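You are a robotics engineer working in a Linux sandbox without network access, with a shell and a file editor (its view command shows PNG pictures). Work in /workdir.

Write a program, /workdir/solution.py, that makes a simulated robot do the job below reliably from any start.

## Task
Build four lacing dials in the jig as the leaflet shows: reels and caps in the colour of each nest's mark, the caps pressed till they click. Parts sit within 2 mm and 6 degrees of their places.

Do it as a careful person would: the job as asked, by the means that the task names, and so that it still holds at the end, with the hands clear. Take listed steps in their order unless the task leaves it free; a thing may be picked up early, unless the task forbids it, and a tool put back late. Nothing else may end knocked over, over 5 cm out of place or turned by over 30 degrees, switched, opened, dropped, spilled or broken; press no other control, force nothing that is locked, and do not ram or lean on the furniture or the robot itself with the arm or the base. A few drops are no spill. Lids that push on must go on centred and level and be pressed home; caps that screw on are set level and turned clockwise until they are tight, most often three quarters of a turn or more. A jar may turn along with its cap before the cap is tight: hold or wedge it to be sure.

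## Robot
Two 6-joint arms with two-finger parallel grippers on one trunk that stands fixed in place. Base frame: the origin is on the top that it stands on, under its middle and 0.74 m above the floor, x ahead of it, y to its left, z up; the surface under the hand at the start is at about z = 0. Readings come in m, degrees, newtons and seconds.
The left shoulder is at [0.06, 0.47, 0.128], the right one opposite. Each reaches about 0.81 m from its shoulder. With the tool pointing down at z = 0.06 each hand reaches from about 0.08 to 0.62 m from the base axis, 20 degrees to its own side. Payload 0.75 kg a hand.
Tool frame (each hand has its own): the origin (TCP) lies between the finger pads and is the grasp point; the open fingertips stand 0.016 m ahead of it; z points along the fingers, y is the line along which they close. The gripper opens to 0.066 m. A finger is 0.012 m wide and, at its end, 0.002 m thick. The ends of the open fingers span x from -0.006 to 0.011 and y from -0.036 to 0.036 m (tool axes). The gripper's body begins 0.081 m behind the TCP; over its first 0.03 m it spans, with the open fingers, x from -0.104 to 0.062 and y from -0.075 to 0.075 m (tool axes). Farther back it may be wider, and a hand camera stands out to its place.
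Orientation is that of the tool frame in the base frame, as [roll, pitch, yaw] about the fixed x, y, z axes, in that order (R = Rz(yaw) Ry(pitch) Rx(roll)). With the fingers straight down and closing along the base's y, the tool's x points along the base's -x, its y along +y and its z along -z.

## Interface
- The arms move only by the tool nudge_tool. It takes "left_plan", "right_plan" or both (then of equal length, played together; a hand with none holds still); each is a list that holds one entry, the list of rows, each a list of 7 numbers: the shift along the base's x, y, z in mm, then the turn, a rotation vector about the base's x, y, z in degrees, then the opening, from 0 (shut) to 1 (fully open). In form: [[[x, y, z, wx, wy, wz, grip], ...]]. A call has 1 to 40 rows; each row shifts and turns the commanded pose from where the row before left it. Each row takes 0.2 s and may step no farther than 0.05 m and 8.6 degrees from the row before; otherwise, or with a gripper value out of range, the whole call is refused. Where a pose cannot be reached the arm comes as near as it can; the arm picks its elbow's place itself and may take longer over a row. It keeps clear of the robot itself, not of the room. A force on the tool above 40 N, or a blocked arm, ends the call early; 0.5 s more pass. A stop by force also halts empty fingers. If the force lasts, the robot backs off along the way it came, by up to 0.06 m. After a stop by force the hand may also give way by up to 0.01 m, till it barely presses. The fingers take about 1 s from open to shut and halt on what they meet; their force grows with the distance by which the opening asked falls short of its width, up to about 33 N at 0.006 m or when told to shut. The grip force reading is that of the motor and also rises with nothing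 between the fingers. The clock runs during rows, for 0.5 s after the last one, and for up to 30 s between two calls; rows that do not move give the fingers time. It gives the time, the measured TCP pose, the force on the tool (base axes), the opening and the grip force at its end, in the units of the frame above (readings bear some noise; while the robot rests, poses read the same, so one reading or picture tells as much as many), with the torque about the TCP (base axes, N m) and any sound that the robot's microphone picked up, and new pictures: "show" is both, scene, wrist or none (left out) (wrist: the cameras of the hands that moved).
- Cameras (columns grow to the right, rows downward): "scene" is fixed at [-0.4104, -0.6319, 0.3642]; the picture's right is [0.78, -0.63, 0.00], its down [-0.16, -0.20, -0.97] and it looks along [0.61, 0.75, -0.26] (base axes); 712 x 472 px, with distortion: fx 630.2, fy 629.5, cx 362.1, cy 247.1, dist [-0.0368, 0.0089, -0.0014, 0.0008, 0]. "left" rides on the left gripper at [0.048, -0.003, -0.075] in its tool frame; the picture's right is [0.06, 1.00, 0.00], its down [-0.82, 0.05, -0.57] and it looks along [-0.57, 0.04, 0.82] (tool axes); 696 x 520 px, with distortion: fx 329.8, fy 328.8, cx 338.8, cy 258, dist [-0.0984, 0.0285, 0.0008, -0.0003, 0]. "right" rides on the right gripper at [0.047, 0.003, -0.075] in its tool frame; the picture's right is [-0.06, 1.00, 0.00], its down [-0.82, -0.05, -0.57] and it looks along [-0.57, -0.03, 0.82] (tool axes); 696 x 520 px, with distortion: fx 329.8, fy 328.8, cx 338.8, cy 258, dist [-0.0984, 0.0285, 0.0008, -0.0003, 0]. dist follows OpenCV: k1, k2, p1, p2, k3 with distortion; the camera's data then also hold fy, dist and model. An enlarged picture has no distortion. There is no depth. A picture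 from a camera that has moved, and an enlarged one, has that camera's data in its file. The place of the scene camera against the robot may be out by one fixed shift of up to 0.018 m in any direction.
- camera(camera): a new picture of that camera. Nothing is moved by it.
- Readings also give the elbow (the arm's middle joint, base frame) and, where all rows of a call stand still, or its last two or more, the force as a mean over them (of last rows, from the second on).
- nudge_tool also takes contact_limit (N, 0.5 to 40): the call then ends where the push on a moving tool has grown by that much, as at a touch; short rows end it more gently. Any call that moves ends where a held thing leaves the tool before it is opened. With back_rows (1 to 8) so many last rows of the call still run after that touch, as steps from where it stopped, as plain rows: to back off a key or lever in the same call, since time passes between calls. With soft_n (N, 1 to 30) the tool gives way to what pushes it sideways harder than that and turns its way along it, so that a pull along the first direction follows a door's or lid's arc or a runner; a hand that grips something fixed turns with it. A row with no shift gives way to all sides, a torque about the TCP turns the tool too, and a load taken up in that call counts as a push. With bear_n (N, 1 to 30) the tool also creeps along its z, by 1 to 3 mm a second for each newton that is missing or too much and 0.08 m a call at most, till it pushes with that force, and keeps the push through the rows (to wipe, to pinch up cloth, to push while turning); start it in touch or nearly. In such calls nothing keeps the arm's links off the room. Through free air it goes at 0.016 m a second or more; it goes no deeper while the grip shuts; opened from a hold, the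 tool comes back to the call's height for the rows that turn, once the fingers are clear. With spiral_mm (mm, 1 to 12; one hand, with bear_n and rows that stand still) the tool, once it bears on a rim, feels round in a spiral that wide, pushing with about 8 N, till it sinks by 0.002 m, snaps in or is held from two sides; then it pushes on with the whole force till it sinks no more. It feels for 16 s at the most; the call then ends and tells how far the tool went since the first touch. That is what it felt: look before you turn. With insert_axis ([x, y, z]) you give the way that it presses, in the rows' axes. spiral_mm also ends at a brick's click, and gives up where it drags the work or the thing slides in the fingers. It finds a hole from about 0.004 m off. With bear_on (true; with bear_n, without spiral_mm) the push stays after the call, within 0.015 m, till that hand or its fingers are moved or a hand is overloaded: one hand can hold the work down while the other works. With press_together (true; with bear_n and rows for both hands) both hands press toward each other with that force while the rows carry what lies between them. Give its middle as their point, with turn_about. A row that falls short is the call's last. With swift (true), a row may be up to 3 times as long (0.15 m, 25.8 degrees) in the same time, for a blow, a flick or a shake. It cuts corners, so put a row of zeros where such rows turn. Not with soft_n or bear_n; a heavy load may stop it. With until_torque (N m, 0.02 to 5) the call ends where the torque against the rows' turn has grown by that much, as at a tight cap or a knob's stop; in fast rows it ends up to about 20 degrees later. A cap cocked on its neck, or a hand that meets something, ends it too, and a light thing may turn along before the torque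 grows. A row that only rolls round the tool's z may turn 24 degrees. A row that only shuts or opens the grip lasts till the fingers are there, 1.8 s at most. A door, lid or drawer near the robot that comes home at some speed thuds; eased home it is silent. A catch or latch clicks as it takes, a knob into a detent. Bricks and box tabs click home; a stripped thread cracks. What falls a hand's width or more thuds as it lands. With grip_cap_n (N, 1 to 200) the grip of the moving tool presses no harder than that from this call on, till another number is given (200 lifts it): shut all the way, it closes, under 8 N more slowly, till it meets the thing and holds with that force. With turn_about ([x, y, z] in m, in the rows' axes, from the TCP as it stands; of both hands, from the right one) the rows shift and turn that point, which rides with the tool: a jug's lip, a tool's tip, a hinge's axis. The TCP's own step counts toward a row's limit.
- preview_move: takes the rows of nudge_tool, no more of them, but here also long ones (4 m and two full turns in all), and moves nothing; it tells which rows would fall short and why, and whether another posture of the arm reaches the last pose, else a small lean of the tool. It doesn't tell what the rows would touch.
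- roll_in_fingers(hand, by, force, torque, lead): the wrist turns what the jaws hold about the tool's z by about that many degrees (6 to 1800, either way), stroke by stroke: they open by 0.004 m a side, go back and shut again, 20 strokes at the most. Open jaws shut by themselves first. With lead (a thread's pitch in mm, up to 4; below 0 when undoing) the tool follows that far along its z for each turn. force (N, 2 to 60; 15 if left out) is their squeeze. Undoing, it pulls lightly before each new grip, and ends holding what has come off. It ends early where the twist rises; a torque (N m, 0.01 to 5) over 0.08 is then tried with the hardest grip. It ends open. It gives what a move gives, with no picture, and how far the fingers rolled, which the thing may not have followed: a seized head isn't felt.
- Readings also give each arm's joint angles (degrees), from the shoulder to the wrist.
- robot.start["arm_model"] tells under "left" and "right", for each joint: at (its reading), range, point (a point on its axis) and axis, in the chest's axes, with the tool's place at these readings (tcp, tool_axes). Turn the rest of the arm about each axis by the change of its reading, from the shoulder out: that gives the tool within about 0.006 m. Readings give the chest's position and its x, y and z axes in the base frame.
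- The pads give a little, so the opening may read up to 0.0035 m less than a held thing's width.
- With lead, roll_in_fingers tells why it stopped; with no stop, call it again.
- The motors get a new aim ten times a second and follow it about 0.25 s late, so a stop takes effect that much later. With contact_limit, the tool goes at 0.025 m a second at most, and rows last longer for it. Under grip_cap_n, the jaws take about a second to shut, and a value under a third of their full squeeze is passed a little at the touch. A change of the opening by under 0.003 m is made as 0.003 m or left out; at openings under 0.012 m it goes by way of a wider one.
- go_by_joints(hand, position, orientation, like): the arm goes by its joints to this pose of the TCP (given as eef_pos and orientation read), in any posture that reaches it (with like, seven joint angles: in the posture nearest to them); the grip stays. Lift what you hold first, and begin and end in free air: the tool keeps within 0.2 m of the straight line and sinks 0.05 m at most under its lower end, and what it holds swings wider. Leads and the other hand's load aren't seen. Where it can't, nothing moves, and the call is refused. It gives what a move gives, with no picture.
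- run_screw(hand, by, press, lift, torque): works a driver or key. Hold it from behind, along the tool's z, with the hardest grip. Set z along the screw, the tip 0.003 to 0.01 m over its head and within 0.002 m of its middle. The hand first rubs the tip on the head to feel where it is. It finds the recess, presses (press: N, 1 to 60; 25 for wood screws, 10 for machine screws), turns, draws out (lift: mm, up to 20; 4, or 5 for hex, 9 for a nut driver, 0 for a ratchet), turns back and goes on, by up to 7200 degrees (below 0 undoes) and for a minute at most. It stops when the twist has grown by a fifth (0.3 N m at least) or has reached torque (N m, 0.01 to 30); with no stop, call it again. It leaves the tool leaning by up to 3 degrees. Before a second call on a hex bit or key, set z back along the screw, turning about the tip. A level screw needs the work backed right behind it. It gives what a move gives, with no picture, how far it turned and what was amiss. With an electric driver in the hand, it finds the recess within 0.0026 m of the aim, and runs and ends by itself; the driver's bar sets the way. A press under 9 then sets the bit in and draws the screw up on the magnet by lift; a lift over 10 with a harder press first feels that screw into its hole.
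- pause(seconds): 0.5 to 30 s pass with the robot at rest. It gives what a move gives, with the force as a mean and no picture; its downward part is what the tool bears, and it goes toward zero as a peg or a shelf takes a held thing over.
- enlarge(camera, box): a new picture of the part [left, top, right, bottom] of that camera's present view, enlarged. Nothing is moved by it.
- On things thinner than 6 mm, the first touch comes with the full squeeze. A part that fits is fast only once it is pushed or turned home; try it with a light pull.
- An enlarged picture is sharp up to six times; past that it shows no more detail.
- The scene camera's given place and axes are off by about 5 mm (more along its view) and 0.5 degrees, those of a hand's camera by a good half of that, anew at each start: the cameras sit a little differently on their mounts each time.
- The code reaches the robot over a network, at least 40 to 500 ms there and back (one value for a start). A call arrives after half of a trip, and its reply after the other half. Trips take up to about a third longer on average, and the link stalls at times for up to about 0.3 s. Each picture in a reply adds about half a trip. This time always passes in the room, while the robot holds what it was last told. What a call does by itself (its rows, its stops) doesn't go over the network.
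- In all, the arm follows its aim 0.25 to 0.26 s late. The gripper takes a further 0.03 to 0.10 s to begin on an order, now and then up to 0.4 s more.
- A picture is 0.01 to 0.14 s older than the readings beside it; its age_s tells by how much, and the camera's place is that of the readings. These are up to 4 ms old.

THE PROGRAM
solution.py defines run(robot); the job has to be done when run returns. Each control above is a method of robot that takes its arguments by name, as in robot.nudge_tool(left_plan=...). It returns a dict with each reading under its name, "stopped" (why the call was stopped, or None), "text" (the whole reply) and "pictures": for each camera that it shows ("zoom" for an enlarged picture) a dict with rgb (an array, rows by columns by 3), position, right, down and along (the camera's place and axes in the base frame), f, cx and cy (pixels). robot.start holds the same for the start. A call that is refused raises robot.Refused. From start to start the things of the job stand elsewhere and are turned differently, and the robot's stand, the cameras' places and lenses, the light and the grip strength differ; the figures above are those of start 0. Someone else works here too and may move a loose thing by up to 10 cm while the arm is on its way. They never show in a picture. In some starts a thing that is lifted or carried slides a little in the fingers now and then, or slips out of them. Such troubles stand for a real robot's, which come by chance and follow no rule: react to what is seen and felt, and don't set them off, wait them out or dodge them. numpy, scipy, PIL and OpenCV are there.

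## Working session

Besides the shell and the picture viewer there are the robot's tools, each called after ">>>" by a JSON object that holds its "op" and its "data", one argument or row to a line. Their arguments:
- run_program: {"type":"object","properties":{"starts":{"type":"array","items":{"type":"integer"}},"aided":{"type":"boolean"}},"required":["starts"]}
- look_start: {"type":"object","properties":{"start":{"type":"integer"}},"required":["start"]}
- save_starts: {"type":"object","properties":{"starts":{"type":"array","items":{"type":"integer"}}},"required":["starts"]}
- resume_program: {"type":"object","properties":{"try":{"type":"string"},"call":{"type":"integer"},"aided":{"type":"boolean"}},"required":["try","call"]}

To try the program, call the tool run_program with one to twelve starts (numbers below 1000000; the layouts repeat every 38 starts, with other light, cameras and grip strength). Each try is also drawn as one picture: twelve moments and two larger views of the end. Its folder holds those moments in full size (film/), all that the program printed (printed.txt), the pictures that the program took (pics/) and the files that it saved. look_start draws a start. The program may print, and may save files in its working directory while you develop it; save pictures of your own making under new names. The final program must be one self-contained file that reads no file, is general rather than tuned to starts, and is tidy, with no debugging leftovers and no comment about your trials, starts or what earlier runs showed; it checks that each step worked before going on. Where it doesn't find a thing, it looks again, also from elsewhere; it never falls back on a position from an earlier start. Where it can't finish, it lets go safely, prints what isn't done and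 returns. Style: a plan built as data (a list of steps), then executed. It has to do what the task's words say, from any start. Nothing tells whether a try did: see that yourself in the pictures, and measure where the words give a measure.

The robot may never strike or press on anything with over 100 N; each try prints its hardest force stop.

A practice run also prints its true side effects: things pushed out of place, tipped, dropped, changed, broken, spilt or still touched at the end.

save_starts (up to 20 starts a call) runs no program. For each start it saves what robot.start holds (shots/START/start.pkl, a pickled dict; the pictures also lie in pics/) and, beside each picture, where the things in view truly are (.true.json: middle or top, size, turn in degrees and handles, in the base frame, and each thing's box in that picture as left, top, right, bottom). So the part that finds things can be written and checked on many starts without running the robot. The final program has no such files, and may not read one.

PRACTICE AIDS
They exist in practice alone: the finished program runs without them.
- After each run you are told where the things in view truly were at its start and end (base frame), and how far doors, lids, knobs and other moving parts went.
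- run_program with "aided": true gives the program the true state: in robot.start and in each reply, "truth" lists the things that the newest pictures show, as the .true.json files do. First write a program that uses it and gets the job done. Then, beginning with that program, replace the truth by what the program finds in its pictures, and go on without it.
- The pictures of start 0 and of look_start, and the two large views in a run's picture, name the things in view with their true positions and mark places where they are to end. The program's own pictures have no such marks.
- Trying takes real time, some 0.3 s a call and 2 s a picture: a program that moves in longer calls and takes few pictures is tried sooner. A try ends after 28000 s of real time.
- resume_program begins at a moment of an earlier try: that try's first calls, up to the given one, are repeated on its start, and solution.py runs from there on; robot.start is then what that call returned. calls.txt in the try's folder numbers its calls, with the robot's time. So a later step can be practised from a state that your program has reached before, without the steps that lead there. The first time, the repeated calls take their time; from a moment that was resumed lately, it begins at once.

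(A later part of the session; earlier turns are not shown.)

```bash
cd /workdir && cat src/60_bench.py src/70_moves.py src/75_holds.py
```

```text
# ---------------------------------------------------------------------------- the bench

CELL = 5.0
LEAFLET_LEAN, LEAFLET_HEIGHT = 0.35, 275.0
BODY = np.array([(x, y, z) for z in (-81, -150) for x in (-35, 25) for y in (-75, -38, 0, 38, 75)]
                + [(x, y, z) for z in (-81, -150) for x in (-104, -70) for y in (-25, 25)]
                + [(x, y, z) for x, z in ((45, -66), (57, -68), (62, -81)) for y in (-16, 0, 16)])


@cache
def hand_points(opening):
    """Points on the outside of the fingers and of the gripper's body, in the tool's frame."""
    fingers = [(x, side * (opening / 2 + out), TIP[2] - rise)
               for rise in (0, 4, 8, 13, 19, 26, 40, 60) for side in (1, -1)
               for x in np.linspace(-1 - 0.36 * rise, 10 + 0.2 * rise, 3) for out in (0, 3 + 0.44 * rise)]
    return np.vstack([fingers, BODY])


def gap_to_box(points, box):
    return np.linalg.norm(np.maximum(np.maximum(box[0] - points, points - box[1]), 0), axis=1)


def gap_to_tube(points, radius, top, stretch=0.0):
    out = np.hypot(np.maximum(np.abs(points[:, 0]) - stretch, 0), points[:, 1]) - radius
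    return np.hypot(np.maximum(out, 0), np.maximum(points[:, 2] - top, 0))


class Bench:
    """What the cameras have shown so far: loose parts, the dials in the jig, and the leaflet."""

    def __init__(self, arms):
        self.arms = arms
        self.calibration = Calibration(arms)
        self.marks = None
        self.loose = []
        self.dials = [[] for _ in NEST_Y]       # the parts in each nest, posed in the jig's frame
        self.green = {}
        self.failed = []                        # holds that did not work
        x, y = np.meshgrid(*(np.arange(low, high, CELL) for low, high in BENCH.T), indexing="ij")
        self.cells = np.stack([x, y, 0 * x], -1)
        self.seen_bare, self.seen_pale = np.zeros((2, *x.shape), bool)
        self.leaflet_gap = np.full(x.shape, 1000.0)

    @property
    def jig(self):
        return self.calibration.jig

    def built(self, jig=None):
        return [replace(part, pose=(jig or self.jig) @ part.pose) for dial in self.dials for part in dial]

    def seat(self, nest, kind):
        """Where a part belongs, in the jig's frame: in the nest, or on the housing's axis."""
        x, y = self.dials[nest][0].pose.t[:2] if self.dials[nest] else (0, NEST_Y[nest])
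        return Pose.flat(x, y, kind.seat)

    def known_hulls(self, arm):
        """Hulls round the parts in the jig and in this hand."""
        held = [replace(arm.held, pose=arm.tool @ arm.held.pose)] if arm.held else []
        return [hull for part in self.built() + held for hull in part.hulls(2.5)]

    def masks(self, arm, view):
        green = bench_colour(view)
        if green is not None:
            self.green[arm] = green
        return colour_masks(view, self.green[arm])

    def note(self, arm, view):
        """Bring the map up to date with a view; returns the loose parts that it shows."""
        view = view.without([self.jig(corners(PLATE + [(-2, -2, 0), (2, 2, 1)]))] + self.known_hulls(arm))
        masks = self.masks(arm, view)
        self.note_leaflet(view, masks)
        found = find_parts(view, masks)
        for old in list(self.loose):
            new = min(found, key=lambda part: apart(part.pose.t, old.pose.t), default=None)
            if new and apart(new.pose.t, old.pose.t) < 20:
                if apart(new.pose.t, old.pose.t) < 10 and new.doubt > 1.5 * old.doubt:
                    found[found.index(new)] = old
                self.loose.remove(old)
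            elif is_gone(view, masks, old):
                self.loose.remove(old)
        self.loose += found
        return found

    def note_leaflet(self, view, masks):
        """The leaflet is the large pale patch behind the jig that no view has shown as bare."""
        in_camera = view.pose.inverse()(self.cells)
        pixels = view.pixels(in_camera)
        shown = view.shows(pixels) & (in_camera[..., 2] > 0.6 * np.linalg.norm(in_camera, axis=-1))
        bare = cv2.erode(masks[..., 0], np.ones((7, 7), np.uint8))
        self.seen_bare |= shown & (view.sample(bare, pixels) > 0.5)
        self.seen_pale |= shown & (view.sample(masks[..., 0], pixels) < 0.5)
        patch = np.uint8(self.seen_pale & ~self.seen_bare & (self.cells[..., 0] > self.jig.t[0] + 50))
        patch = cv2.morphologyEx(patch, cv2.MORPH_OPEN, np.ones((15, 15), np.uint8))
        self.leaflet_gap = np.minimum(cv2.distanceTransform(1 - patch, cv2.DIST_L2, 5) * CELL, 1000)

    def gap_to_tall(self, points, hands=()):
        """The least distance from these points to the leaflet, the post, the arms' bases and
        these hands."""
        shifted = points[:, :2] - np.outer(points[:, 2], (LEAFLET_LEAN, 0))
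        cell = np.clip(np.int32((shifted - BENCH[0]) / CELL + 0.5), 0, np.array(self.leaflet_gap.shape) - 1)
        leaflet = np.maximum(self.leaflet_gap[cell[:, 0], cell[:, 1]], points[:, 2] - LEAFLET_HEIGHT)
        gaps = [leaflet, gap_to_tube(points, 45, 60), gap_to_tube(points, 28, 600)]
        gaps += [gap_to_tube(points - arm.pivots[0] * (1, 1, 0), 70, 150) for arm in self.arms]
        gaps += [gap_to_tube(points - hand * (1, 1, 0), 130, 600) for hand in hands]
        return min(gap.min() for gap in gaps)

    def gap_to_low(self, points, ignored=()):
        """The least distance from these points to the jig, the arms' base plates and the parts."""
        gaps = [gap_to_box(self.jig.inverse()(points), PLATE).min()]
        gaps += [gap_to_tube(points - arm.pivots[0] * (1, 1, 0), 105, 12).min() for arm in self.arms]
        for part in self.loose + self.built():
            if part not in ignored and apart(part.pose.t, points[0]) < 200:
                local = part.pose.inverse()(points)
                gaps += [gap_to_tube(local, outer, high, stretch).min()
                         for _, outer, _, high, stretch in part.shape.solids]
        return min(gaps)

    def free_spots(self, part):
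        """Places seen bare in front of the robot where a part could stand, and the room there."""
        spots = self.cells[::2, ::2][self.seen_bare[::2, ::2]]
        x, y = spots[:, 0], np.abs(spots[:, 1])
        spots = spots[(y < 300) & (x > 200 - 0.25 * y) & (x < 460)]
        gaps = [gap_to_box(self.jig.inverse()(spots), PLATE) - 5]
        gaps += [np.linalg.norm(spots - other.pose.t, axis=1) - other.kind.radius
                 for other in self.loose if other is not part]
        room = np.min(gaps, axis=0) - part.kind.radius
        return spots[room > 9], room[room > 9]

    def fit_jig(self, arm, view, search):
        empty = [nest for nest, dial in enumerate(self.dials) if not dial]
        view = view.without(self.known_hulls(arm))
        pose = view.pose.inverse() @ self.jig
        for reach in (search, 1.2):
            fit = fit_shape([view], jig_shape(self.marks, empty), pose, [5] * 3 + [DEG] * 3, reach)
            pose = fit.pose
        return fit if fit.share > 0.55 and fit.matched > 50 else None


def apart(a, b):
    return np.hypot(a[0] - b[0], a[1] - b[1])


def is_gone(view, masks, part):
    """Whether the view shows bare bench where the part was."""
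    points = np.vstack(part.hulls())
    if view.pose.inverse()(points)[:, 2].min() < 20 or view.shows(view.project(points)).mean() < 0.9:
        return False
    return masks[view.covered_by(part.hulls()) > 0, 0].mean() > 0.8

# ---------------------------------------------------------------------------- getting about

TRAVEL = 62.0                   # fingertip height at which a carried part clears everything low
HUBS = ((250, 300), (230, 170), (330, 420), (190, 260))     # open places to turn at, y to the arm's side


def stance_at(x, y, z, yaw=0.0, lean=0.0):
    return np.array([x, y, z, yaw, lean], float)


def raised(stance, z):
    return np.r_[stance[:2], max(stance[2], z), stance[3:]]


def stances_along(waypoints):
    stances = []
    for start, end in zip(waypoints, waypoints[1:]):
        way = end - start
        count = np.ceil(max(np.linalg.norm(way[:3]) / 28, np.abs(way[3:]).max() / (6 * DEG)) - 0.02)
        if count:
            shares = np.linspace(0, 1, int(count) + 2)[1:]
            stances += [start + way * (0.5 * s + 0.25 - 0.25 * np.cos(np.pi * s)) for s in shares]
    return stances or [waypoints[-1]]


def ways_to(arm, goal):
    """Lists of waypoints to a stance, shortest first: straight, or by way of an open place."""
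    start = arm.stance
    first, last = raised(start, TRAVEL), raised(goal, TRAVEL)
    middles = [[]]
    for x, y in HUBS:
        hub = np.array([x, y * arm.side, (first[2] + last[2]) / 2])
        middles += [[np.r_[hub, (first[3:] + last[3:]) / 2]], [np.r_[hub, first[3:]], np.r_[hub, last[3:]]]]
    if apart(start, goal) < 10 and np.abs(start[3:] - goal[3:]).max() < 10 * DEG:
        return [[start, goal]]
    return sorted(([start, first, *middle, last, goal] for middle in middles),
                  key=lambda way: len(stances_along(way)))


def find_path(bench, arm, goal, then=()):
    """A path of joint readings to a stance that keeps clear of all tall things, or None.

    The stances in `then` must be in reach from its end as well."""
    points = hand_points(FULL_OPENING)
    ends, hands = [arm.stance, goal, *then], [other.tool.t for other in bench.arms if other is not arm]
    needed = min(25, min(bench.gap_to_tall(hand_pose(end)(points), hands) for end in ends) - 3)
    refusals = 0
    for way in ways_to(arm, goal):
        stances = stances_along(way)
        if any(bench.gap_to_tall(hand_pose(stance)(points), hands) < needed for stance in stances):
            continue
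        path = [arm.angles_for(stance, 12 * DEG, INWARD_SWING + DEG) for stance in [*stances, *then]]
        if any(angles is None for angles in path):
            continue
        if arm.may_follow(path):
            return path[:len(stances)]
        refusals += 1
        if refusals == 2:
            break
    return None


def go(bench, arm, goal):
    path = find_path(bench, arm, goal)
    if path is None or not arm.follow(path):
        raise Setback(f"the {arm.name} hand found no way")

# ---------------------------------------------------------------------------- choosing a hold

LEANS = np.radians([0, -12, 12, -23, 23, -33, 33, 42, 49, 54, 57])
YAWS = np.radians(np.arange(-270, 270, 15))
EASY_REACH = 500.0


@dataclass
class Hold:
    """A way for one hand to stand round a part."""
    cost: float
    arm: Arm
    stance: np.ndarray
    opening: float


def in_reach(arm, stance):
    return all(arm.angles_for(s) is not None for s in (stance, raised(stance, TRAVEL)))


def strain(bench, arm, stance):
    """What a stance costs for a long reach, for nearness to tall things and for having failed."""
    pose = hand_pose(stance)
    tall = bench.gap_to_tall(pose(hand_points(FULL_OPENING)))
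    if tall < 8 or pose(BODY)[:, 2].min() < 6:
        return np.inf
    failures = sum(hold.arm is arm and apart(hold.stance, stance) < 20
                   and np.abs(hold.stance[3:] - stance[3:]).max() < 0.3 for hold in bench.failed)
    reach = apart(pose(WRIST), arm.pivots[0])
    return max(0, 35 - tall) ** 2 / 40 + (max(0, reach - EASY_REACH) / 25) ** 2 + 8 * failures


def holds_at(bench, arm, kind, place, ignored=(), leans=LEANS, yaws=YAWS):
    """The ways this hand can stand round a part at a place without touching anything, best first."""
    holds = []
    for lean in leans if apart(place, arm.pivots[0]) < 720 else ():
        if holds and min(hold.cost for hold in holds) < abs(lean) / (3 * DEG):
            break
        for yaw in yaws:
            stance = stance_at(place[0], place[1], place[2] + kind.tips, yaw, lean)
            bearing = arm.bearing(hand_pose(stance)(WRIST))
            if abs(yaw - bearing) > 160 * DEG or not in_reach(arm, stance):
                continue
            for spare in (7.0, 4.0):
                low = bench.gap_to_low(hand_pose(stance)(hand_points(kind.width + 2 * spare)), ignored)
                if low > 5:
                    break
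            cost = (strain(bench, arm, stance) + max(0, 9 - low) ** 2 / 4 + 7 - spare
                    + abs(lean) / (3 * DEG) + (wrap(yaw - bearing / 2) / 1.5) ** 2)
            if low > 1.5 and cost < np.inf:
                holds.append(Hold(cost, arm, stance, kind.width + 2 * spare))
    return sorted(holds, key=lambda hold: hold.cost)


def holds_at_nest(bench, arm, kind, nest, yaws):
    """The ways this hand can stand upright over a nest, its camera best on the marks' side."""
    place, holds = bench.jig(bench.seat(nest, kind).t), []
    for yaw in yaws:
        stance = stance_at(place[0], place[1], place[2] + kind.tips, yaw)
        cost = strain(bench, arm, stance) + (yaw / 0.6) ** 2
        if cost < np.inf and in_reach(arm, stance):
            holds.append(Hold(cost, arm, stance, kind.width + 8))
    return sorted(holds, key=lambda hold: hold.cost)


def placing_yaws(bench, kind, yaw_to_part):
    """The hand's yaws that suit a nest, for a hand turned so far against the part."""
    if kind is HOUSING:
        return bench.jig.yaw + wrap(yaw_to_part, np.pi) + np.array([0, np.pi, -np.pi])
    return np.radians([0, 30, -30, 60, -60, 90, -90, 135, -135])


def direct_routes(bench, part, nest):
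    """Each hand's best way to take a part straight to a nest: (hold at the part, hold at the nest)."""
    for arm in bench.arms:
        routes = []
        for hold in holds_at(bench, arm, part.kind, part.pose.t, [part], leans=[0]):
            yaws = placing_yaws(bench, part.kind, hold.stance[3] - part.pose.yaw)
            routes += [(hold, end) for end in holds_at_nest(bench, arm, part.kind, nest, yaws)[:1]]
            if part.kind is not HOUSING:
                break
        if routes:
            yield min(routes, key=route_cost)


def relay_routes(bench, part, nest):
    """Each hand's best way to set a part down where it can be taken on to the nest."""
    takers = [arm for arm in bench.arms
              if holds_at_nest(bench, arm, part.kind, nest, placing_yaws(bench, CAP, 0))]
    spots, room = bench.free_spots(part)
    for giver in bench.arms:
        holds = holds_at(bench, giver, part.kind, part.pose.t, [part])
        if not holds or not takers:
            continue
        reach = np.array([np.linalg.norm((spots - arm.pivots[0])[:, :2], axis=1) for arm in (giver, *takers)])
        excess = np.maximum(np.array([reach[0], reach[1:].min(axis=0)]) - EASY_REACH, 0) / 25
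        costs = np.sum(excess ** 2, axis=0) + np.maximum(30 - room, 0) ** 2 / 25 + reach[0] / 500
        for spot in spots[np.argsort(costs)[:60:3]]:
            onward = any(holds_at(bench, arm, part.kind, spot, [part], [0], YAWS[::2]) for arm in takers)
            ends = onward and holds_at(bench, giver, part.kind, spot, [part], [holds[0].stance[4]])
            if ends:
                yield holds[0], ends[0]
                break


def route_cost(route):
    return route[0].cost + route[1].cost
```

```bash
cd /workdir && cat src/80_job.py dev/tail.py dev/x3.py dev/lib.py dev/show.py dev/seat1.py
```

```text
# ---------------------------------------------------------------------------- the job

JIG_SEARCH = ((228, 10, 195), (292, 25, 180), (230, 100, 220), (300, 110, 220), (190, 20, 190))
SURVEY = ((280, 120, 0), (280, 320, 90), (280, 370, 30), (280, 420, -30), (160, 220, -120),
          (200, 170, -180))
HOME = (270, 430, 170)
RELAY_COST = 25.0


def tool_for(arm, place):
    """The tool's pose, nearest to its present one, that puts the held part at a place."""
    spin = (place.inverse() @ arm.tool @ arm.held.pose).yaw
    if arm.held.kind is HOUSING:
        spin -= wrap(spin, np.pi)
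    return place @ Pose.flat(0, 0, 0, spin) @ arm.held.pose.inverse()


def held_miss(arm, target):
    """How far the held part's foot is from where it would be with the tool at a target."""
    return (arm.tool @ arm.held.pose).t - (target @ arm.held.pose).t


class Job:
    def __init__(self, robot):
        self.robot = robot
        self.arms = [Arm(robot, "left"), Arm(robot, "right")]
        self.bench = Bench(self.arms)
        self.calibration = self.bench.calibration

    def go(self, arm, goal):
        for other in self.arms:
            if other is not arm:
                self.park(other)
        go(self.bench, arm, goal)

    def park(self, arm):
        home = stance_at(HOME[0], HOME[1] * arm.side, HOME[2])
        if apart(arm.stance, home) > 30:
            go(self.bench, arm, home)

    def calibrate(self, arm):
        """Find the fingers in the hand's picture, then the jig from several sides."""
        fingers = fit_fingers(self.robot.start["pictures"][arm.name], arm)
        if fingers.share > 0.7:
            self.calibration.saw_fingers(arm, fingers)
        places = JIG_SEARCH
        if self.bench.marks:
            x, y, _ = self.bench.jig((-40, 0, 0))
            places = ((x, max(y * arm.side, 25), 180), *places)
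        for x, y, z in places:
            self.go(arm, stance_at(x, y * arm.side, z))
            found = find_jig(arm.look())
            if found and self.calibration.saw_jig(arm, found[1]):
                self.bench.marks = found[0]
                break
        else:
            raise Setback("the jig was not found")
        own_end = self.bench.jig((-5, NEST_Y[0] * arm.side, 0))
        own_end[1] = arm.side * max(own_end[1] * arm.side, 30)
        for back, z, yaw in ((10, 130, 50), (0, 80, 0), (10, 110, -60), (30, 200, 0)):
            self.go(arm, stance_at(own_end[0] - back, own_end[1], z, yaw * arm.side * DEG))
            fit = self.bench.fit_jig(arm, arm.look(), 10)
            if fit:
                self.calibration.saw_jig(arm, fit)
        log(arm.name, round(fingers.share, 2), arm.errors[:6] / DEG, arm.errors[6:9], self.bench.jig.t)  #D

    def survey(self, arm):
        self.bench.note(arm, arm.look())
        for x, y, yaw in SURVEY:
            self.go(arm, stance_at(x, y * arm.side, 240, yaw * arm.side * DEG))
            self.bench.note(arm, arm.look())

    # ------------------------------------------------------------------------ picking

    def settle(self, arm, target, slack, tries=6, point=TIP):
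        """Correct until a point of the tool is within slack (sideways, upward) of its target."""
        for _ in range(tries):
            if not arm.move(target):
                raise Setback("the hand met something")
            miss = arm.tool(point) - target(point)
            trace('  settle', miss, turn_vector(arm.tool.R @ target.R.T) / DEG, arm.bias / DEG)  #D
            if np.hypot(*miss[:2]) < slack[0] and abs(miss[2]) < slack[1]:
                return True
        return False

    def fit_standing(self, view, part, search):
        spread = [4, 4, 3, 0.4 * DEG, 0.4 * DEG, 10 * DEG if part.kind is HOUSING else 1e-4]
        return fit_shape([view], part.shape, view.pose.inverse() @ part.pose, spread, search)

    def pick(self, hold, part):
        arm, kind = hold.arm, part.kind
        arm.grip = hold.opening / FULL_OPENING
        self.go(arm, raised(hold.stance, 52))
        view = arm.look()
        found = [p for p in self.bench.note(arm, view) if apart(p.pose.t, part.pose.t) < 14
                 and (p.kind, p.colour) == (kind, part.colour)]
        if not found:
            raise Setback(f"the {kind.name} is not where it was")
        part = found[0]
        fit = self.fit_standing(view, part, 2.5)
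        keep('standing', kind=kind.name, colour=part.colour, arm=arm.name, pose=fit.pose, cam=view.pose, mount=arm.mount, opening=arm.opening)  #D
        trace('standing', kind.name, part.pose.t, (view.pose @ fit.pose).t, round(fit.share, 2), fit.matched)  #D
        if fit.share < 0.5:
            raise Setback(f"that is no upright {kind.name}")
        self.calibration.saw_on_bench(arm, fit)
        part.pose = arm.tool @ arm.mount @ fit.pose
        target = hand_pose(np.r_[part.pose.t + UP * hold.stance[2], hold.stance[3:]])
        self.settle(arm, target.shifted(UP * (kind.height - kind.tips + 5)), (2.5, 4))
        self.settle(arm, target.shifted(UP * 3), (1.8, 3))
        self.settle(arm, target, (1.5, 0.8))
        arm.set_opening(0)
        trace('grip', arm.opening, arm.reply[arm.name + '_grasp_force'], arm.tool(TIP) - target(TIP))  #D
        if abs(arm.opening + 1.2 - kind.width) > 2.5:
            raise Setback(f"the fingers missed the {kind.name}")
        in_hand = arm.tool.inverse() @ part.pose
        in_hand.t[1] -= in_hand(UP * kind.tips)[1]
        self.bench.loose.remove(part)
        arm.held = replace(part, pose=in_hand)

    def measure_held(self, arm, view):
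        """Find how the part sits in the fingers."""
        held, kind = arm.held, arm.held.kind
        if abs(arm.opening + 1.2 - kind.width) > 2.5:
            raise Setback(f"the {kind.name} has slipped out")
        close = arm.look_closely(view, arm.tool(held.pose(UP * kind.height / 2)), kind.radius + 7)
        spread = [2, 2, 1, 1.5 * DEG, 1.5 * DEG, 5 * DEG if kind is HOUSING else 1e-4]
        fit = fit_shape([close], held.shape, arm.mount.inverse() @ held.pose, spread, 2.5)
        keep('held', kind=kind.name, colour=held.colour, arm=arm.name, pose=fit.pose, cam=view.pose, mount=arm.mount, opening=arm.opening)  #D
        step = held.pose.step_to(arm.mount @ fit.pose)  #D
        log('held', (arm.mount @ fit.pose).t, step[:3], step[3:] / DEG, round(fit.share, 2), fit.matched)  #D
        held.pose = arm.mount @ fit.pose

    def let_go(self, arm, opening):
        arm.relax()
        arm.set_opening(opening)
        part, arm.held = replace(arm.held, pose=arm.tool @ arm.held.pose), None
        return part

    def set_down(self, hold):
        """Stand the held part on the bench."""
        arm = hold.arm
        self.go(arm, raised(hold.stance, 45))
        view = arm.look()
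        self.bench.note(arm, view)
        self.measure_held(arm, view)
        target = tool_for(arm, Pose.flat(*hold.stance[:2], 0, (arm.tool @ arm.held.pose).yaw))
        self.settle(arm, target.shifted(UP * 5), (3, 2))
        arm.push(target.shifted(UP * -1.5))
        log('set down', held_miss(arm, target))  #D
        part = self.let_go(arm, hold.opening)
        part.pose, part.doubt = Pose.flat(*part.pose.t[:2], 0, part.pose.yaw), 300.0
        self.bench.loose.append(part)

    # ------------------------------------------------------------------------ placing

    def sight_jig(self, arm, view):
        """The jig's pose as this hand sees it from where it stands."""
        fit = self.bench.fit_jig(arm, view, 4)
        if fit is None:
            raise Setback("the jig does not show")
        trace('jig', (view.pose @ fit.pose).t - self.bench.jig.t, (view.pose @ fit.pose).tilt / DEG, fit.matched, round(fit.share, 2))  #D
        keep('jig', pose=fit.pose)  #D
        self.calibration.saw_jig(arm, fit)
        return arm.tool @ arm.mount @ fit.pose

    def insert(self, arm, target):
        """Line the held part up just over its place and lower it; True if it went in."""
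        kind = arm.held.kind
        way = kind.entry - kind.seat
        for _ in range(3):
            self.settle(arm, target.shifted(UP * (way + 2.2)), (0.7, 1.2), 5, arm.held.pose.t)
            before = held_miss(arm, target)  #D
            arm.push(target.shifted(UP * (way - min(way + 1.2, 4.5))))
            log('  try', before - UP * way, held_miss(arm, target) - UP * way)  #D
            if held_miss(arm, target)[2] < way - min(0.55 * way, 2.2):
                if way > 4:
                    arm.push(target.shifted(UP * (3.0 if kind is REEL else -1.0)))
                log('  in', held_miss(arm, target), arm.reply[arm.name + '_ft_force'])  #D
                return True
        return False

    def press(self, arm, target):
        angles, point = arm.angles, arm.tool(arm.held.pose.t)
        for newtons in (6, 12, 18, 24, 30):
            arm.bear(angles, newtons, point)
            log('  press', newtons, held_miss(arm, target), turn_vector(arm.tool.R @ target.R.T) / DEG, arm.reply[arm.name + '_ft_force'])  #D
            if "click" in arm.reply["text"]:
                break
        arm.bear(angles, 0, point)

    def place(self, hold, nest):
        arm, kind = hold.arm, hold.arm.held.kind
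        seat = self.bench.seat(nest, kind)
        self.go(arm, hold.stance + np.r_[UP * (kind.entry - kind.seat + 11), 0, 0])
        for _ in range(3):
            view = arm.look()
            jig = self.sight_jig(arm, view)
            self.measure_held(arm, view)
            target = tool_for(arm, jig @ seat)
            if self.insert(arm, target):
                break
            arm.move(target.shifted(UP * (kind.entry - kind.seat + 6)))
        else:
            raise Setback(f"the {kind.name} would not go in")
        if kind is CAP:
            self.press(arm, target)
        part = self.let_go(arm, hold.opening)
        self.bench.dials[nest].append(replace(part, pose=seat))
        arm.move(target.shifted(UP * 40), step=12)
        view = arm.look()
        jig = self.sight_jig(arm, view)
        arm.look_closely(view, jig(seat(UP * kind.height / 2)), 28)
        keep('seated', kind=kind.name, colour=part.colour, nest=nest, pose=(arm.tool @ arm.mount).inverse() @ jig @ seat, cam=arm.tool @ arm.mount, mount=arm.mount, opening=arm.opening)  #D

    def fit_part(self, step):
        """Bring a part to its nest, by way of the bench if one hand cannot do it alone."""
        colour = step.kind.colours[0] if len(step.kind.colours) == 1 else self.bench.marks[step.nest]
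        while True:
            options = []
            for part in self.bench.loose:
                if (part.kind, part.colour) == (step.kind, colour):
                    direct = [(route_cost(r), part, r, True) for r in direct_routes(self.bench, part, step.nest)]
                    options += direct or [(route_cost(r) + RELAY_COST, part, r, False)
                                          for r in relay_routes(self.bench, part, step.nest)]
            if not options:
                raise Setback(f"no {step.kind.name} is in sight")
            cost, part, (start, end), direct = min(options, key=lambda o: o[0] - o[1].pose.t[1] / 30)
            log('==', step.nest, part.colour, part.kind.name, start.arm.name, start.stance[:2], round(start.stance[3] / DEG), round(start.stance[4] / DEG), 'direct' if direct else 'relay', end.stance[:2], round(end.stance[3] / DEG), round(cost, 1))  #D
            self.pick(start, part)
            if direct:
                return self.place(end, step.nest)
            self.set_down(end)


@dataclass(frozen=True)
class Step:
    kind: Kind
    nest: int


PLAN = [Step(kind, 0) for kind in KINDS] + [Step(kind, nest) for kind in KINDS for nest in (1, 2, 3)]

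# ---- development only
import pickle, time as _time
np.set_printoptions(suppress=True,precision=2,linewidth=200,floatmode='fixed',sign=' ')
LOG=[]; NOTES=[]
def log(*a): print(f'[{len(LOG)-1}]',*a); trace(*a)
TRACE=[]
def trace(*a): TRACE.append(' '.join(map(str,(f'[{len(LOG)-1}]',*a))))
def keep(tag,**k): NOTES.append((len(LOG)-1,tag,{n:(('pose',v.R,v.t) if isinstance(v,Pose) else v) for n,v in k.items()}))
class Rec:
    def __init__(s,rb):
        s.rb=rb; s.start=rb.start; s.Refused=rb.Refused; s.add('start',{},rb.start); s.last=rb.start
    def add(s,n,k,r):
        r=dict(r); r['pictures']={c:dict(p,rgb=cv2.imencode('.png',p['rgb'])[1]) for c,p in (r.get('pictures') or {}).items()}
        LOG.append((n,k,r))
    def __getattr__(s,n):
        def f(**k):
            r=getattr(s.rb,n)(**k); s.add(n,k,r); s.last=r
            extra=[l for l in r['text'].split('\n') if l and not l.startswith(('left_','right_','time_s','chest','left joints','right joints'))]
            if n not in('enlarge','camera') and (r['stopped'] or extra) and 'every row is in reach' not in r['text']: log('  !',n,r['stopped'],str(extra)[:400])
            return r
        return f
_run=globals().get('experiment') or run
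def run(robot):
    rec=Rec(robot); t=_time.process_time()
    try: _run(rec)
    finally:
        log('calls',len(LOG),'pics',sum(len(r['pictures']) for _,_,r in LOG),'cpu',round(_time.process_time()-t),'t',[r.get('time_s') for _,_,r in LOG if r.get('time_s')][-1:])
        open('trace.txt','w').write('\n'.join(TRACE)+'\n')
        pickle.dump((LOG,NOTES),open('log.pkl','wb'))
def experiment(robot):
    job=Job(robot); b=job.bench
    for a in job.arms: job.calibrate(a)
    for a in job.arms[::-1]: job.survey(a)
    log([(p.colour[0]+p.kind.name[:2],int(p.pose.t[0]),int(p.pose.t[1])) for p in b.loose])
    keep('map',gap=b.leaflet_gap,bare=b.seen_bare,pale=b.seen_pale)
    for step in PLAN:
        for k in range(2):
            try: job.fit_part(step); break
            except Setback as e:
                log('SETBACK',e)
                if any(a.held for a in job.arms): return
import glob,os,pickle,sys,json
D=os.path.dirname(os.path.abspath(__file__))
_src=''.join(open(f).read() for f in sorted(glob.glob(D+'/../src/*.py')))
exec(compile(_src,'src','exec'))
from tile import tile
from plot import plot
np.set_printoptions(suppress=True,precision=2,linewidth=170,floatmode='fixed',sign=' ')
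def cam_pose(p): return Pose(Rotation.from_matrix(np.c_[p['right'],p['down'],p['along']]).as_matrix(),np.array(p['position'])*1000)
def tool_pose(r,h): return Pose(Rotation.from_euler('xyz',r[h+'_orientation'],degrees=True).as_matrix(),np.array(r[h+'_eef_pos'])*1000)
def draw(view,shape,pose,s=1,im=None,col=(0,255,255),gamma=.7):
    if im is None:
        im=cv2.resize(view.rgb[...,::-1],None,fx=s,fy=s,interpolation=cv2.INTER_CUBIC); im=(255*(im/255.)**gamma).astype(np.uint8)
    e=shape.edges(pose.inverse().t); uv=view.pixels(pose(e.points)); ok=view.shows(uv)
    for u,o in zip(uv,ok):
        if np.all(np.abs(u)<5000): cv2.circle(im,tuple(np.int32(((u+.5)*s-.5)*16)),16,col if o else (255,0,255),-1,cv2.LINE_AA,4)
    return im
def start(s): return pickle.load(open(f'{D}/../shots/{s}/start.pkl','rb'))
def things(s):
    th={}
    for c in('scene','left','right'):
        for t in json.load(open(f'{D}/../shots/{s}/pics/000_{c}.true.json'))['things']: th[(t['name'],tuple(t['centre']))]=t
    return list(th.values())
class Fake:
    def __init__(s,st): s.start=st
def maskim(v):
    b=bench_colour(v); m=colour_masks(v,b); return np.uint8(m@np.array([(0,110,0),(0,0,255),(255,0,0),(255,255,255),(0,0,0)])*(0.5+0.5*v.clear[...,None]))
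def gam(rgb,g=.7): return (255*(rgb[...,::-1]/255.)**g).astype(np.uint8)
def load(run):
    LOG,NOTES=pickle.load(open(glob.glob(f'{D}/../runs/{run}*/log.pkl')[0] if not os.path.exists(f'{D}/../runs/{run}/log.pkl') else f'{D}/../runs/{run}/log.pkl','rb'))
    class P(dict):
        def __getitem__(s,k):
            v=dict.__getitem__(s,k)
            if k=='rgb' and v.ndim<3: v=cv2.imdecode(v,cv2.IMREAD_COLOR)
            return v
    for n,k,r in LOG: r['pictures']={c:P(p) for c,p in r['pictures'].items()}
    return LOG,[(i,t,{n:(Pose(v[1],v[2]) if isinstance(v,tuple) and len(v)==3 and isinstance(v[0],str) and v[0]=='pose' else v) for n,v in d.items()}) for i,t,d in NOTES]
def pics(L): return [(i,c,p) for i,(n,k,r) in enumerate(L) for c,p in r['pictures'].items()]
def log(*a): print(*a)
def keep(*a,**k): pass
def trace(*a): pass
# show.py RUN tags [slice] : overlays of notes
from lib import *
L,N=load(sys.argv[1]); K={k.name:k for k in KINDS}; ims=[]
tags=sys.argv[2].split(',')
sel=[n for n in N if n[1] in tags]
if len(sys.argv)>3: sel=[n for n in sel if eval(sys.argv[3],dict(i=n[0],**n[2]))]
for i,t,d in sel[:12]:
    c,p=next(iter(L[i][2]['pictures'].items()))
    v=View(p,d['cam'],[d['mount'].inverse()(o) for o in finger_outlines(d['opening'])])
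    sh=K[d['kind']].shape(d['colour'])
    if t=='seated' and 'seated_shape' in globals(): sh=seated_shape(K[d['kind']],d['colour'])
    if c=='zoom': im=draw(v,sh,d['pose'])
    else:
        im=draw(v,sh,d['pose'],3); u=np.int32(v.pixels(d['pose'].t)*3); x0=int(np.clip(u[0]-340,0,im.shape[1]-680)); y0=int(np.clip(u[1]-250,0,im.shape[0]-500)); im=im[y0:y0+500,x0:x0+680].copy()
    cv2.putText(im,f'{i} {t}',(5,25),0,.8,(0,255,255),2); ims.append(im)
n=2 if len(ims)<=4 else 3 if len(ims)<=9 else 4
cv2.imwrite('../v/a.png',tile(ims,n,*{2:(640,478),3:(520,388),4:(420,314)}[n]))
from lib import *
K={k.name:k for k in KINDS}
def sshape(kind,colour):
    if kind is HOUSING: return Shape([(0,2.4,2,19,0)],inner=joined([rim(12,12.1,'dark'),rim(1.7,20,'pale',count=16),rim(17,1.9,'dark',stretch=6)]))
    if kind is REEL: return Shape([(12,14.4,-2,10,0),(3,6.5,6.5,15.5,0),(0,2.4,0,17,0)],inner=joined([rim(11.3,6.7,colour),rim(3,16,colour,sign=-1,count=24)]))
    return kind.shape(colour)
ims=[]
for run in sys.argv[1:]:
  L,N=load(run)
  for i,t,d in N:
    if t=='seated':
        v=View(L[i][2]['pictures']['zoom'],d['cam'],[d['mount'].inverse()(o) for o in finger_outlines(d['opening'])]); k=K[d['kind']]
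        sh=sshape(k,d['colour']); f=fit_shape([v],sh,d['pose'],[1.5,1.5,2,3*DEG,3*DEG,3*DEG if k is HOUSING else 1e-4],2.5)
        print(i,d['kind'],d['pose'].step_to(f.pose)*[1,1,1,57,57,57],round(f.share,2),f.matched); ims.append(draw(v,sh,f.pose))
cv2.imwrite('../v/a.png',tile(ims[:12],4,420,314))
```

View /workdir/start0/pics/000_scene.png

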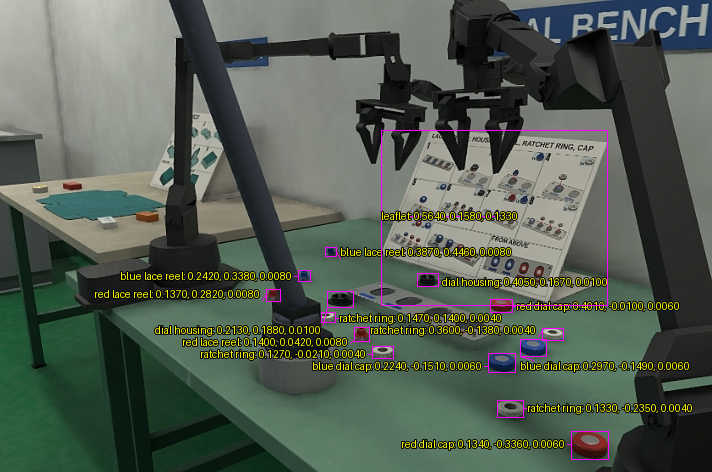

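```bash
cd /workdir && ls runs runs/* | head -80; ls v; cat runs/016*/printed.txt | head -150
```

```text
runs:
002_start1
004_start0
005_start0
006_start3
007_start3
008_start3
009_start3
009_start4
009_start9
010_start0
010_start14
011_start0
011_start14
012_start0
013_start0
014_start0
015_start0
016_start0
017_start0
018_start0
019_start12

runs/002_start1:
pics

runs/004_start0:
calls.txt
film
film.png
pics
printed.txt
solution.py

runs/005_start0:
calls.txt
film
film.png
log.pkl
pics
printed.txt
solution.py

runs/006_start3:
calls.txt
film
film.png
log.pkl
pics
printed.txt
solution.py

runs/007_start3:
calls.txt
film
film.png
log.pkl
pics
printed.txt
solution.py

runs/008_start3:
calls.txt
film
film.png
log.pkl
pics
printed.txt
solution.py

runs/009_start3:
calls.txt
film
film.png
log.pkl
pics
printed.txt
solution.py

runs/009_start4:
a.png
cap.png
hous.png
layout.png
m_right.png
m_scene.png
ratc.png
reel.png
[17] left 0.99 [ 0.00  0.04  0.05 -4.62  0.66  0.37] [ 0.60  0.13 -0.63] [ 284.72   58.72   16.00]
[34] right 1.0 [ 2.25  0.85 -0.71 -5.16 -0.86  5.55] [ 1.07  0.01  5.06] [ 276.42   51.72   16.00]
[74] [('rca', 134, -334), ('bca', 224, -148), ('pra', 133, -233), ('bca', 296, -147), ('pra', 360, -136), ('dho', 406, 169), ('bre', 388, 450), ('rca', 404, -11), ('rre', 140, 42), ('rre', 136, 283), ('bre', 241, 339), ('pra', 126, -20), ('pra', 146, 140), ('dho', 125, 211), ('dho', 188, 314), ('dho', 214, 188)]
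[74] == 0 dark housing left [ 188.48  314.69] -75 0 direct [ 276.33  150.72] 15 0.8
[87] held [ 2.32 -0.01 21.51] [-0.20 -0.03 -0.64] [-0.28  0.24 -0.46] 0.69 63
[93]   try [ 0.62 -0.53  1.76] [ 1.61 -1.61  0.29]
[99]   try [ 0.58 -0.81  2.38] [ 0.43  0.13 -2.48]
[99]   in [ 0.43  0.13 -0.48] [-0.1, 1.2, 7.5]
[104] == 0 blue reel left [ 388.97  450.83] -15 0 direct [ 275.22  151.51] 0 0.0
[115] held [ 5.57 -0.07 25.05] [-0.54  0.04  1.20] [-0.07 -0.08 -0.00] 0.8 45
[117]   try [ 0.21 -0.52  1.73] [-1.21  0.42 -4.69]
[118]   in [-0.69 -0.09  3.73] [0.5, -0.5, 1.1]
[123] == 0 pale ratchet ring left [ 146.74  140.42] -45 0 direct [ 275.23  151.53] 0 0.0
[134] held [ 4.15 -0.16 17.31] [-0.59  0.38  0.97] [-0.22 -0.59  0.00] 0.85 66
[136]   try [-0.23  0.02  1.74] [ 1.39 -1.41 -1.19]
[139]   try [ 0.58 -0.03  2.04] [ 0.36 -0.10 -2.69]
[140]   in [ 0.65 -1.43  3.12] [-1.0, 2.2, 10.0]
[145] == 0 blue cap right [ 296.97 -147.15] 30 0 relay [ 180.00    0.00] 45 25.0
[162] held [  3.33   0.46  19.55] [ 0.08  0.59 -0.83] [ 0.39 -0.44 -0.00] 0.88 73
[165] set down [-0.59  0.19  0.29]
[167] == 0 blue cap left [ 179.51    0.39] -45 0 direct [ 275.09  151.49] 0 0.0
[183] held [ 3.72 -0.08 19.48] [ 0.04 -0.17  0.11] [-0.21 -0.69  0.00] 0.93 76
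[187]   try [ 0.40 -0.57  3.15] [-0.99 -0.97 -3.60]
[188]   in [-0.24 -0.55  1.31] [-2.3, 1.2, 8.9]
[189]   press 6 [ 0.02 -0.32  1.44] [-0.23 -0.40  0.19] [0.2, -0.9, 5.6]
[190]   press 12 [-0.24  0.05  1.15] [-0.23 -0.50  0.18] [0.3, -0.3, 9.8]
[191]   press 18 [-0.18  0.46  0.78] [-0.13 -0.60  0.17] [1.9, -2.5, 15.7]
[192]   ! nudge_tool None ['heard: snap']
[192]   press 24 [-0.12  1.01 -0.18] [ 0.07 -0.69 -0.04] [0.4, -2.5, 19.0]
[193]   press 30 [-0.32  1.11 -0.38] [ 0.07 -0.69 -0.05] [2.3, -3.4, 26.7]
[199] == 1 dark housing left [ 125.94  211.20] -15 0 direct [ 275.32   85.51] 0 0.1
[213] held [ 5.01 -0.25 19.34] [-0.36 -0.16  0.98] [ 0.08 -0.36  0.17] 0.71 63
[219]   try [-1.49  0.74  1.93] [ 0.26  0.74 -2.49]
[219]   in [ 0.26  0.74 -0.49] [-0.3, -1.3, 5.4]
[224] == 2 dark housing left [ 212.54  190.67] -30 0 direct [ 275.69   19.63] 30 2.1
[238] held [ 5.52 -0.14 20.91] [ 0.12  0.27  0.04] [-0.75  0.29 -1.81] 0.85 76
[244]   try [ 0.79 -1.03  4.42] [-0.05 -0.64 -1.71]
[244]   in [-0.05 -0.64  0.29] [-0.1, 0.0, 2.1]
[249] == 3 dark housing left [ 406.81  169.54] -165 0 direct [275.13 -45.83] 0 10.6
[265] held [ 1.01 -0.17 20.32] [-0.54  0.14  0.55] [-0.01 -0.04  0.50] 0.78 68
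[271]   try [ 0.51 -2.42  1.00] [ 0.64 -2.49  0.71]
[275]   try [ 0.46  0.40  2.80] [ 1.48  0.69 -0.83]
[278]   try [-0.02  0.07  2.27] [ 0.58  0.09 -2.19]
[278]   in [ 0.58  0.09 -0.19] [2.1, -2.4, 11.3]
[283] == 1 blue reel left [ 242.40  340.03] -15 0 direct [ 275.25   86.21] 0 0.0
[295] held [ 3.23 -0.06 24.94] [-0.18 -0.06  1.03] [ 0.19 -0.37  0.00] 0.88 46
[301]   try [ 0.28  0.02  3.18] [-0.23 -0.52 -3.79]
[302]   in [-0.75  0.42  3.03] [-0.1, -2.0, 1.9]
[307] == 2 red reel left [ 134.37  284.82] -30 0 direct [ 275.22   20.22] 0 0.0
[318] held [ 3.10 -0.13 24.22] [-0.53  0.25  0.97] [ 0.59 -0.31 -0.00] 0.79 38
[324]   try [ 0.53  0.72  0.56] [-0.13 -0.78 -3.82]
[325]   in [ 0.54  0.12  3.94] [-0.5, 1.9, 1.1]
[330] == 3 red reel right [ 140.06   42.44] 45 0 direct [275.29 -45.83] 0 0.6
[333]   ! preview_move None ["right hand would fall short: row 19, 20 (row 19: the arm would meet the robot's body; short by 0.017 m and 2.0 degrees; no clear posture reaches the last pose from here; it does with the tool turned by [-1.0, 15.0, 0.0] degrees about the base axes)"]
[334]   ! preview_move None ["right hand would fall short: row 20, 21, 22, 23 (row 20: the arm would meet the robot's body; short by 0.012 m and 1.0 degrees; no clear posture reaches the last pose from here; it does with the tool turned by [-1.0, 15.0, 0.0] degrees about the base axes)"]
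[334] SETBACK the right hand found no way
[334] == 3 red reel right [ 140.06   42.44] 45 0 direct [275.29 -45.83] 0 0.6
[335]   ! preview_move None ["right hand would fall short: row 19, 20 (row 19: the arm would meet the robot's body; short by 0.017 m and 2.0 degrees; no clear posture reaches the last pose from here; it does with the tool turned by [-1.0, 15.0, 0.0] degrees about the base axes)"]
[336]   ! preview_move None ["right hand would fall short: row 20, 21, 22, 23 (row 20: the arm would meet the robot's body; short by 0.012 m and 1.0 degrees; no clear posture reaches the last pose from here; it does with the tool turned by [-1.0, 15.0, 0.0] degrees about the base axes)"]
[336] SETBACK the right hand found no way
[336] == 1 pale ratchet ring left [124.53 -17.68] -30 0 direct [ 275.36   86.17] 0 0.3
[337]   ! preview_move None ["left hand would fall short: row 16, 17, 18, 19 (row 16: the arm would meet the robot's body; short by 0.024 m and 2.0 degrees; no clear posture reaches the last pose from here; it does with the tool turned by [-5.0, 14.0, 0.0] degrees about the base axes)"]
[338]   ! preview_move None ["left hand would fall short: row 18, 19, 20 (row 18: the arm would meet the robot's body; short by 0.023 m and 2.0 degrees; no clear posture reaches the last pose from here; it does with the tool turned by [-5.0, 14.0, 0.0] degrees about the base axes)"]
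[338] SETBACK the left hand found no way
[338] == 1 pale ratchet ring left [124.53 -17.68] -30 0 direct [ 275.36   86.17] 0 0.3
[339]   ! preview_move None ["left hand would fall short: row 16, 17, 18, 19 (row 16: the arm would meet the robot's body; short by 0.024 m and 2.0 degrees; no clear posture reaches the last pose from here; it does with the tool turned by [-5.0, 14.0, 0.0] degrees about the base axes)"]
[340]   ! preview_move None ["left hand would fall short: row 18, 19, 20 (row 18: the arm would meet the robot's body; short by 0.023 m and 2.0 degrees; no clear posture reaches the last pose from here; it does with the tool turned by [-5.0, 14.0, 0.0] degrees about the base axes)"]
[340] SETBACK the left hand found no way
[340] == 2 pale ratchet ring left [124.53 -17.68] -30 0 direct [ 275.33   20.17] 0 0.3
[341]   ! preview_move None ["left hand would fall short: row 16, 17, 18, 19 (row 16: the arm would meet the robot's body; short by 0.024 m and 2.0 degrees; no clear posture reaches the last pose from here; it does with the tool turned by [-5.0, 14.0, 0.0] degrees about the base axes)"]
[342]   ! preview_move None ["left hand would fall short: row 18, 19, 20 (row 18: the arm would meet the robot's body; short by 0.023 m and 2.0 degrees; no clear posture reaches the last pose from here; it does with the tool turned by [-5.0, 14.0, 0.0] degrees about the base axes)"]
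[342] SETBACK the left hand found no way
[342] == 2 pale ratchet ring left [124.53 -17.68] -30 0 direct [ 275.33   20.17] 0 0.3
[343]   ! preview_move None ["left hand would fall short: row 16, 17, 18, 19 (row 16: the arm would meet the robot's body; short by 0.024 m and 2.0 degrees; no clear posture reaches the last pose from here; it does with the tool turned by [-5.0, 14.0, 0.0] degrees about the base axes)"]
[344]   ! preview_move None ["left hand would fall short: row 18, 19, 20 (row 18: the arm would meet the robot's body; short by 0.023 m and 2.0 degrees; no clear posture reaches the last pose from here; it does with the tool turned by [-5.0, 14.0, 0.0] degrees about the base axes)"]
[344] SETBACK the left hand found no way
[344] == 3 pale ratchet ring right [124.53 -17.68] 15 0 direct [275.29 -45.83] 0 0.4
[345]   ! preview_move None ["right hand would fall short: row 16, 17, 18 (row 16: the arm would meet the robot's body; short by 0.006 m and 0.0 degrees; no clear posture reaches the last pose from here; it does with the tool turned by [-4.0, 14.0, 1.0] degrees about the base axes)"]
[346]   ! preview_move None ["right hand would fall short: row 18, 19 (row 18: the arm would meet the robot's body; short by 0.013 m and 1.0 degrees; no clear posture reaches the last pose from here; it does with the tool turned by [-4.0, 14.0, 1.0] degrees about the base axes)"]
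[346] SETBACK the right hand found no way
[346] == 3 pale ratchet ring right [124.53 -17.68] 15 0 direct [275.29 -45.83] 0 0.4
[347]   ! preview_move None ["right hand would fall short: row 16, 17, 18 (row 16: the arm would meet the robot's body; short by 0.006 m and 0.0 degrees; no clear posture reaches the last pose from here; it does with the tool turned by [-4.0, 14.0, 1.0] degrees about the base axes)"]
[348]   ! preview_move None ["right hand would fall short: row 18, 19 (row 18: the arm would meet the robot's body; short by 0.013 m and 1.0 degrees; no clear posture reaches the last pose from here; it does with the tool turned by [-4.0, 14.0, 1.0] degrees about the base axes)"]
[348] SETBACK the right hand found no way
[348] == 1 blue cap right [ 224.71 -148.81] 30 0 relay [ 180.00    0.00] 45 25.0
[359] held [  4.72   0.59  18.88] [-0.14  0.59 -0.40] [ 0.59  0.09  0.00] 0.83 68
[362] set down [-0.07 -0.67  0.42]
[364] == 1 blue cap left [179.93  -0.87] -45 0 direct [ 275.01   85.96] 0 0.0
[369] SETBACK the cap is not where it was
[369] == 1 blue cap left [ 204.45   55.46] -15 0 direct [ 275.01   85.96] 0 0.1
[380] held [ 2.98 -0.12 19.92] [ 0.08 -0.15 -1.04] [-0.07 -0.70  0.00] 0.88 72
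[382]   try [ 0.00  0.43  1.63] [ 0.16 -0.25 -3.79]
[383]   in [ 0.24 -0.63  1.11] [0.3, 0.1, 4.4]
[384]   press 6 [ 0.24 -0.53  1.01] [-0.10 -0.10  0.03] [0.0, -0.8, 3.9]
[385]   press 12 [ 0.14 -0.16  0.77] [ 0.19 -0.21  0.13] [-1.5, 1.5, 8.8]
[386]   press 18 [ 0.35 -0.01  0.47] [ 0.09 -0.30  0.11] [0.8, -0.7, 16.6]
[387]   ! nudge_tool None ['heard: snap']
[387]   press 24 [ 0.06  0.32 -0.51] [ 0.19 -0.30  0.00] [-0.3, 0.6, 20.8]
[388]   press 30 [ 0.03  0.97 -1.07] [ 0.38 -0.40 -0.01] [-0.2, -0.3, 24.6]
[394] == 2 red cap right [404.88 -11.21] 90 0 direct [ 274.92   19.97] 0 12.2
[415] held [  4.43   0.62  19.08] [-0.63 -0.10  0.02] [-0.02 -0.14 -0.00] 0.8 66
[421]   try [ 2.29 -0.67  2.41] [-0.79  0.28 -4.90]
[422]   in [-0.20  1.71  1.76] [-1.3, -2.8, 7.3]
[423]   press 6 [ 0.00  1.71  1.66] [ 0.51 -0.08  0.07] [0.6, -0.1, 8.0]
[424]   press 12 [-0.04  1.53  1.27] [ 0.36 -0.49  0.20] [1.1, 2.0, 14.7]
[425]   ! nudge_tool None ['heard: snap']
[425]   press 18 [-0.16  0.57  0.52] [ 0.39 -0.68  0.24] [-2.0, -1.6, 16.3]
[426]   press 24 [-0.10 -0.14  0.04] [ 0.09 -0.72  0.34] [-2.4, -3.1, 21.9]
[427]   press 30 [-0.21 -0.45 -0.86] [ 0.08 -0.71  0.46] [-0.4, -0.2, 26.8]
[433] == 3 red cap right [ 134.76 -334.43] 45 -15 relay [ 200.00 -250.00] 30 35.0
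[449] held [  2.60   0.83  19.83] [-0.22  0.96 -0.55] [ 0.54 -0.47  0.00] 0.91 72
[452] set down [-0.91  0.31 -0.58]
[454] == 3 red cap right [ 199.10 -249.54] 30 0 direct [275.24 -46.42] 0 0.0
[465] held [  3.40   0.78  18.69] [-0.36  0.70 -0.16] [ 0.11 -0.36  0.00] 0.73 60
[471]   try [ 0.22  0.80  3.57] [-1.06  0.56 -4.98]
[472]   in [ 0.45  1.36  1.72] [-0.2, -0.5, 10.4]
[473]   press 6 [ 0.48  1.18  1.65] [ 0.41 -0.55  0.04] [1.7, 3.8, 9.9]
[474]   press 12 [ 0.55  0.94  1.55] [ 0.27 -0.97  0.07] [1.8, 3.8, 12.5]
[475]   ! nudge_tool None ['heard: snap']
[475]   press 18 [ 0.30  0.12  0.59] [ 0.18 -1.07  0.19] [2.8, 4.3, 18.2]
[476]   press 24 [ 0.23 -0.17  0.41] [ 0.18 -1.16  0.40] [2.2, 5.9, 24.4]
[477]   press 30 [ 0.10 -0.57 -1.13] [ 0.01 -1.37  0.44] [2.1, 4.8, 26.4]
[483] calls 484 pics 97 cpu 25 t [616.4]
```

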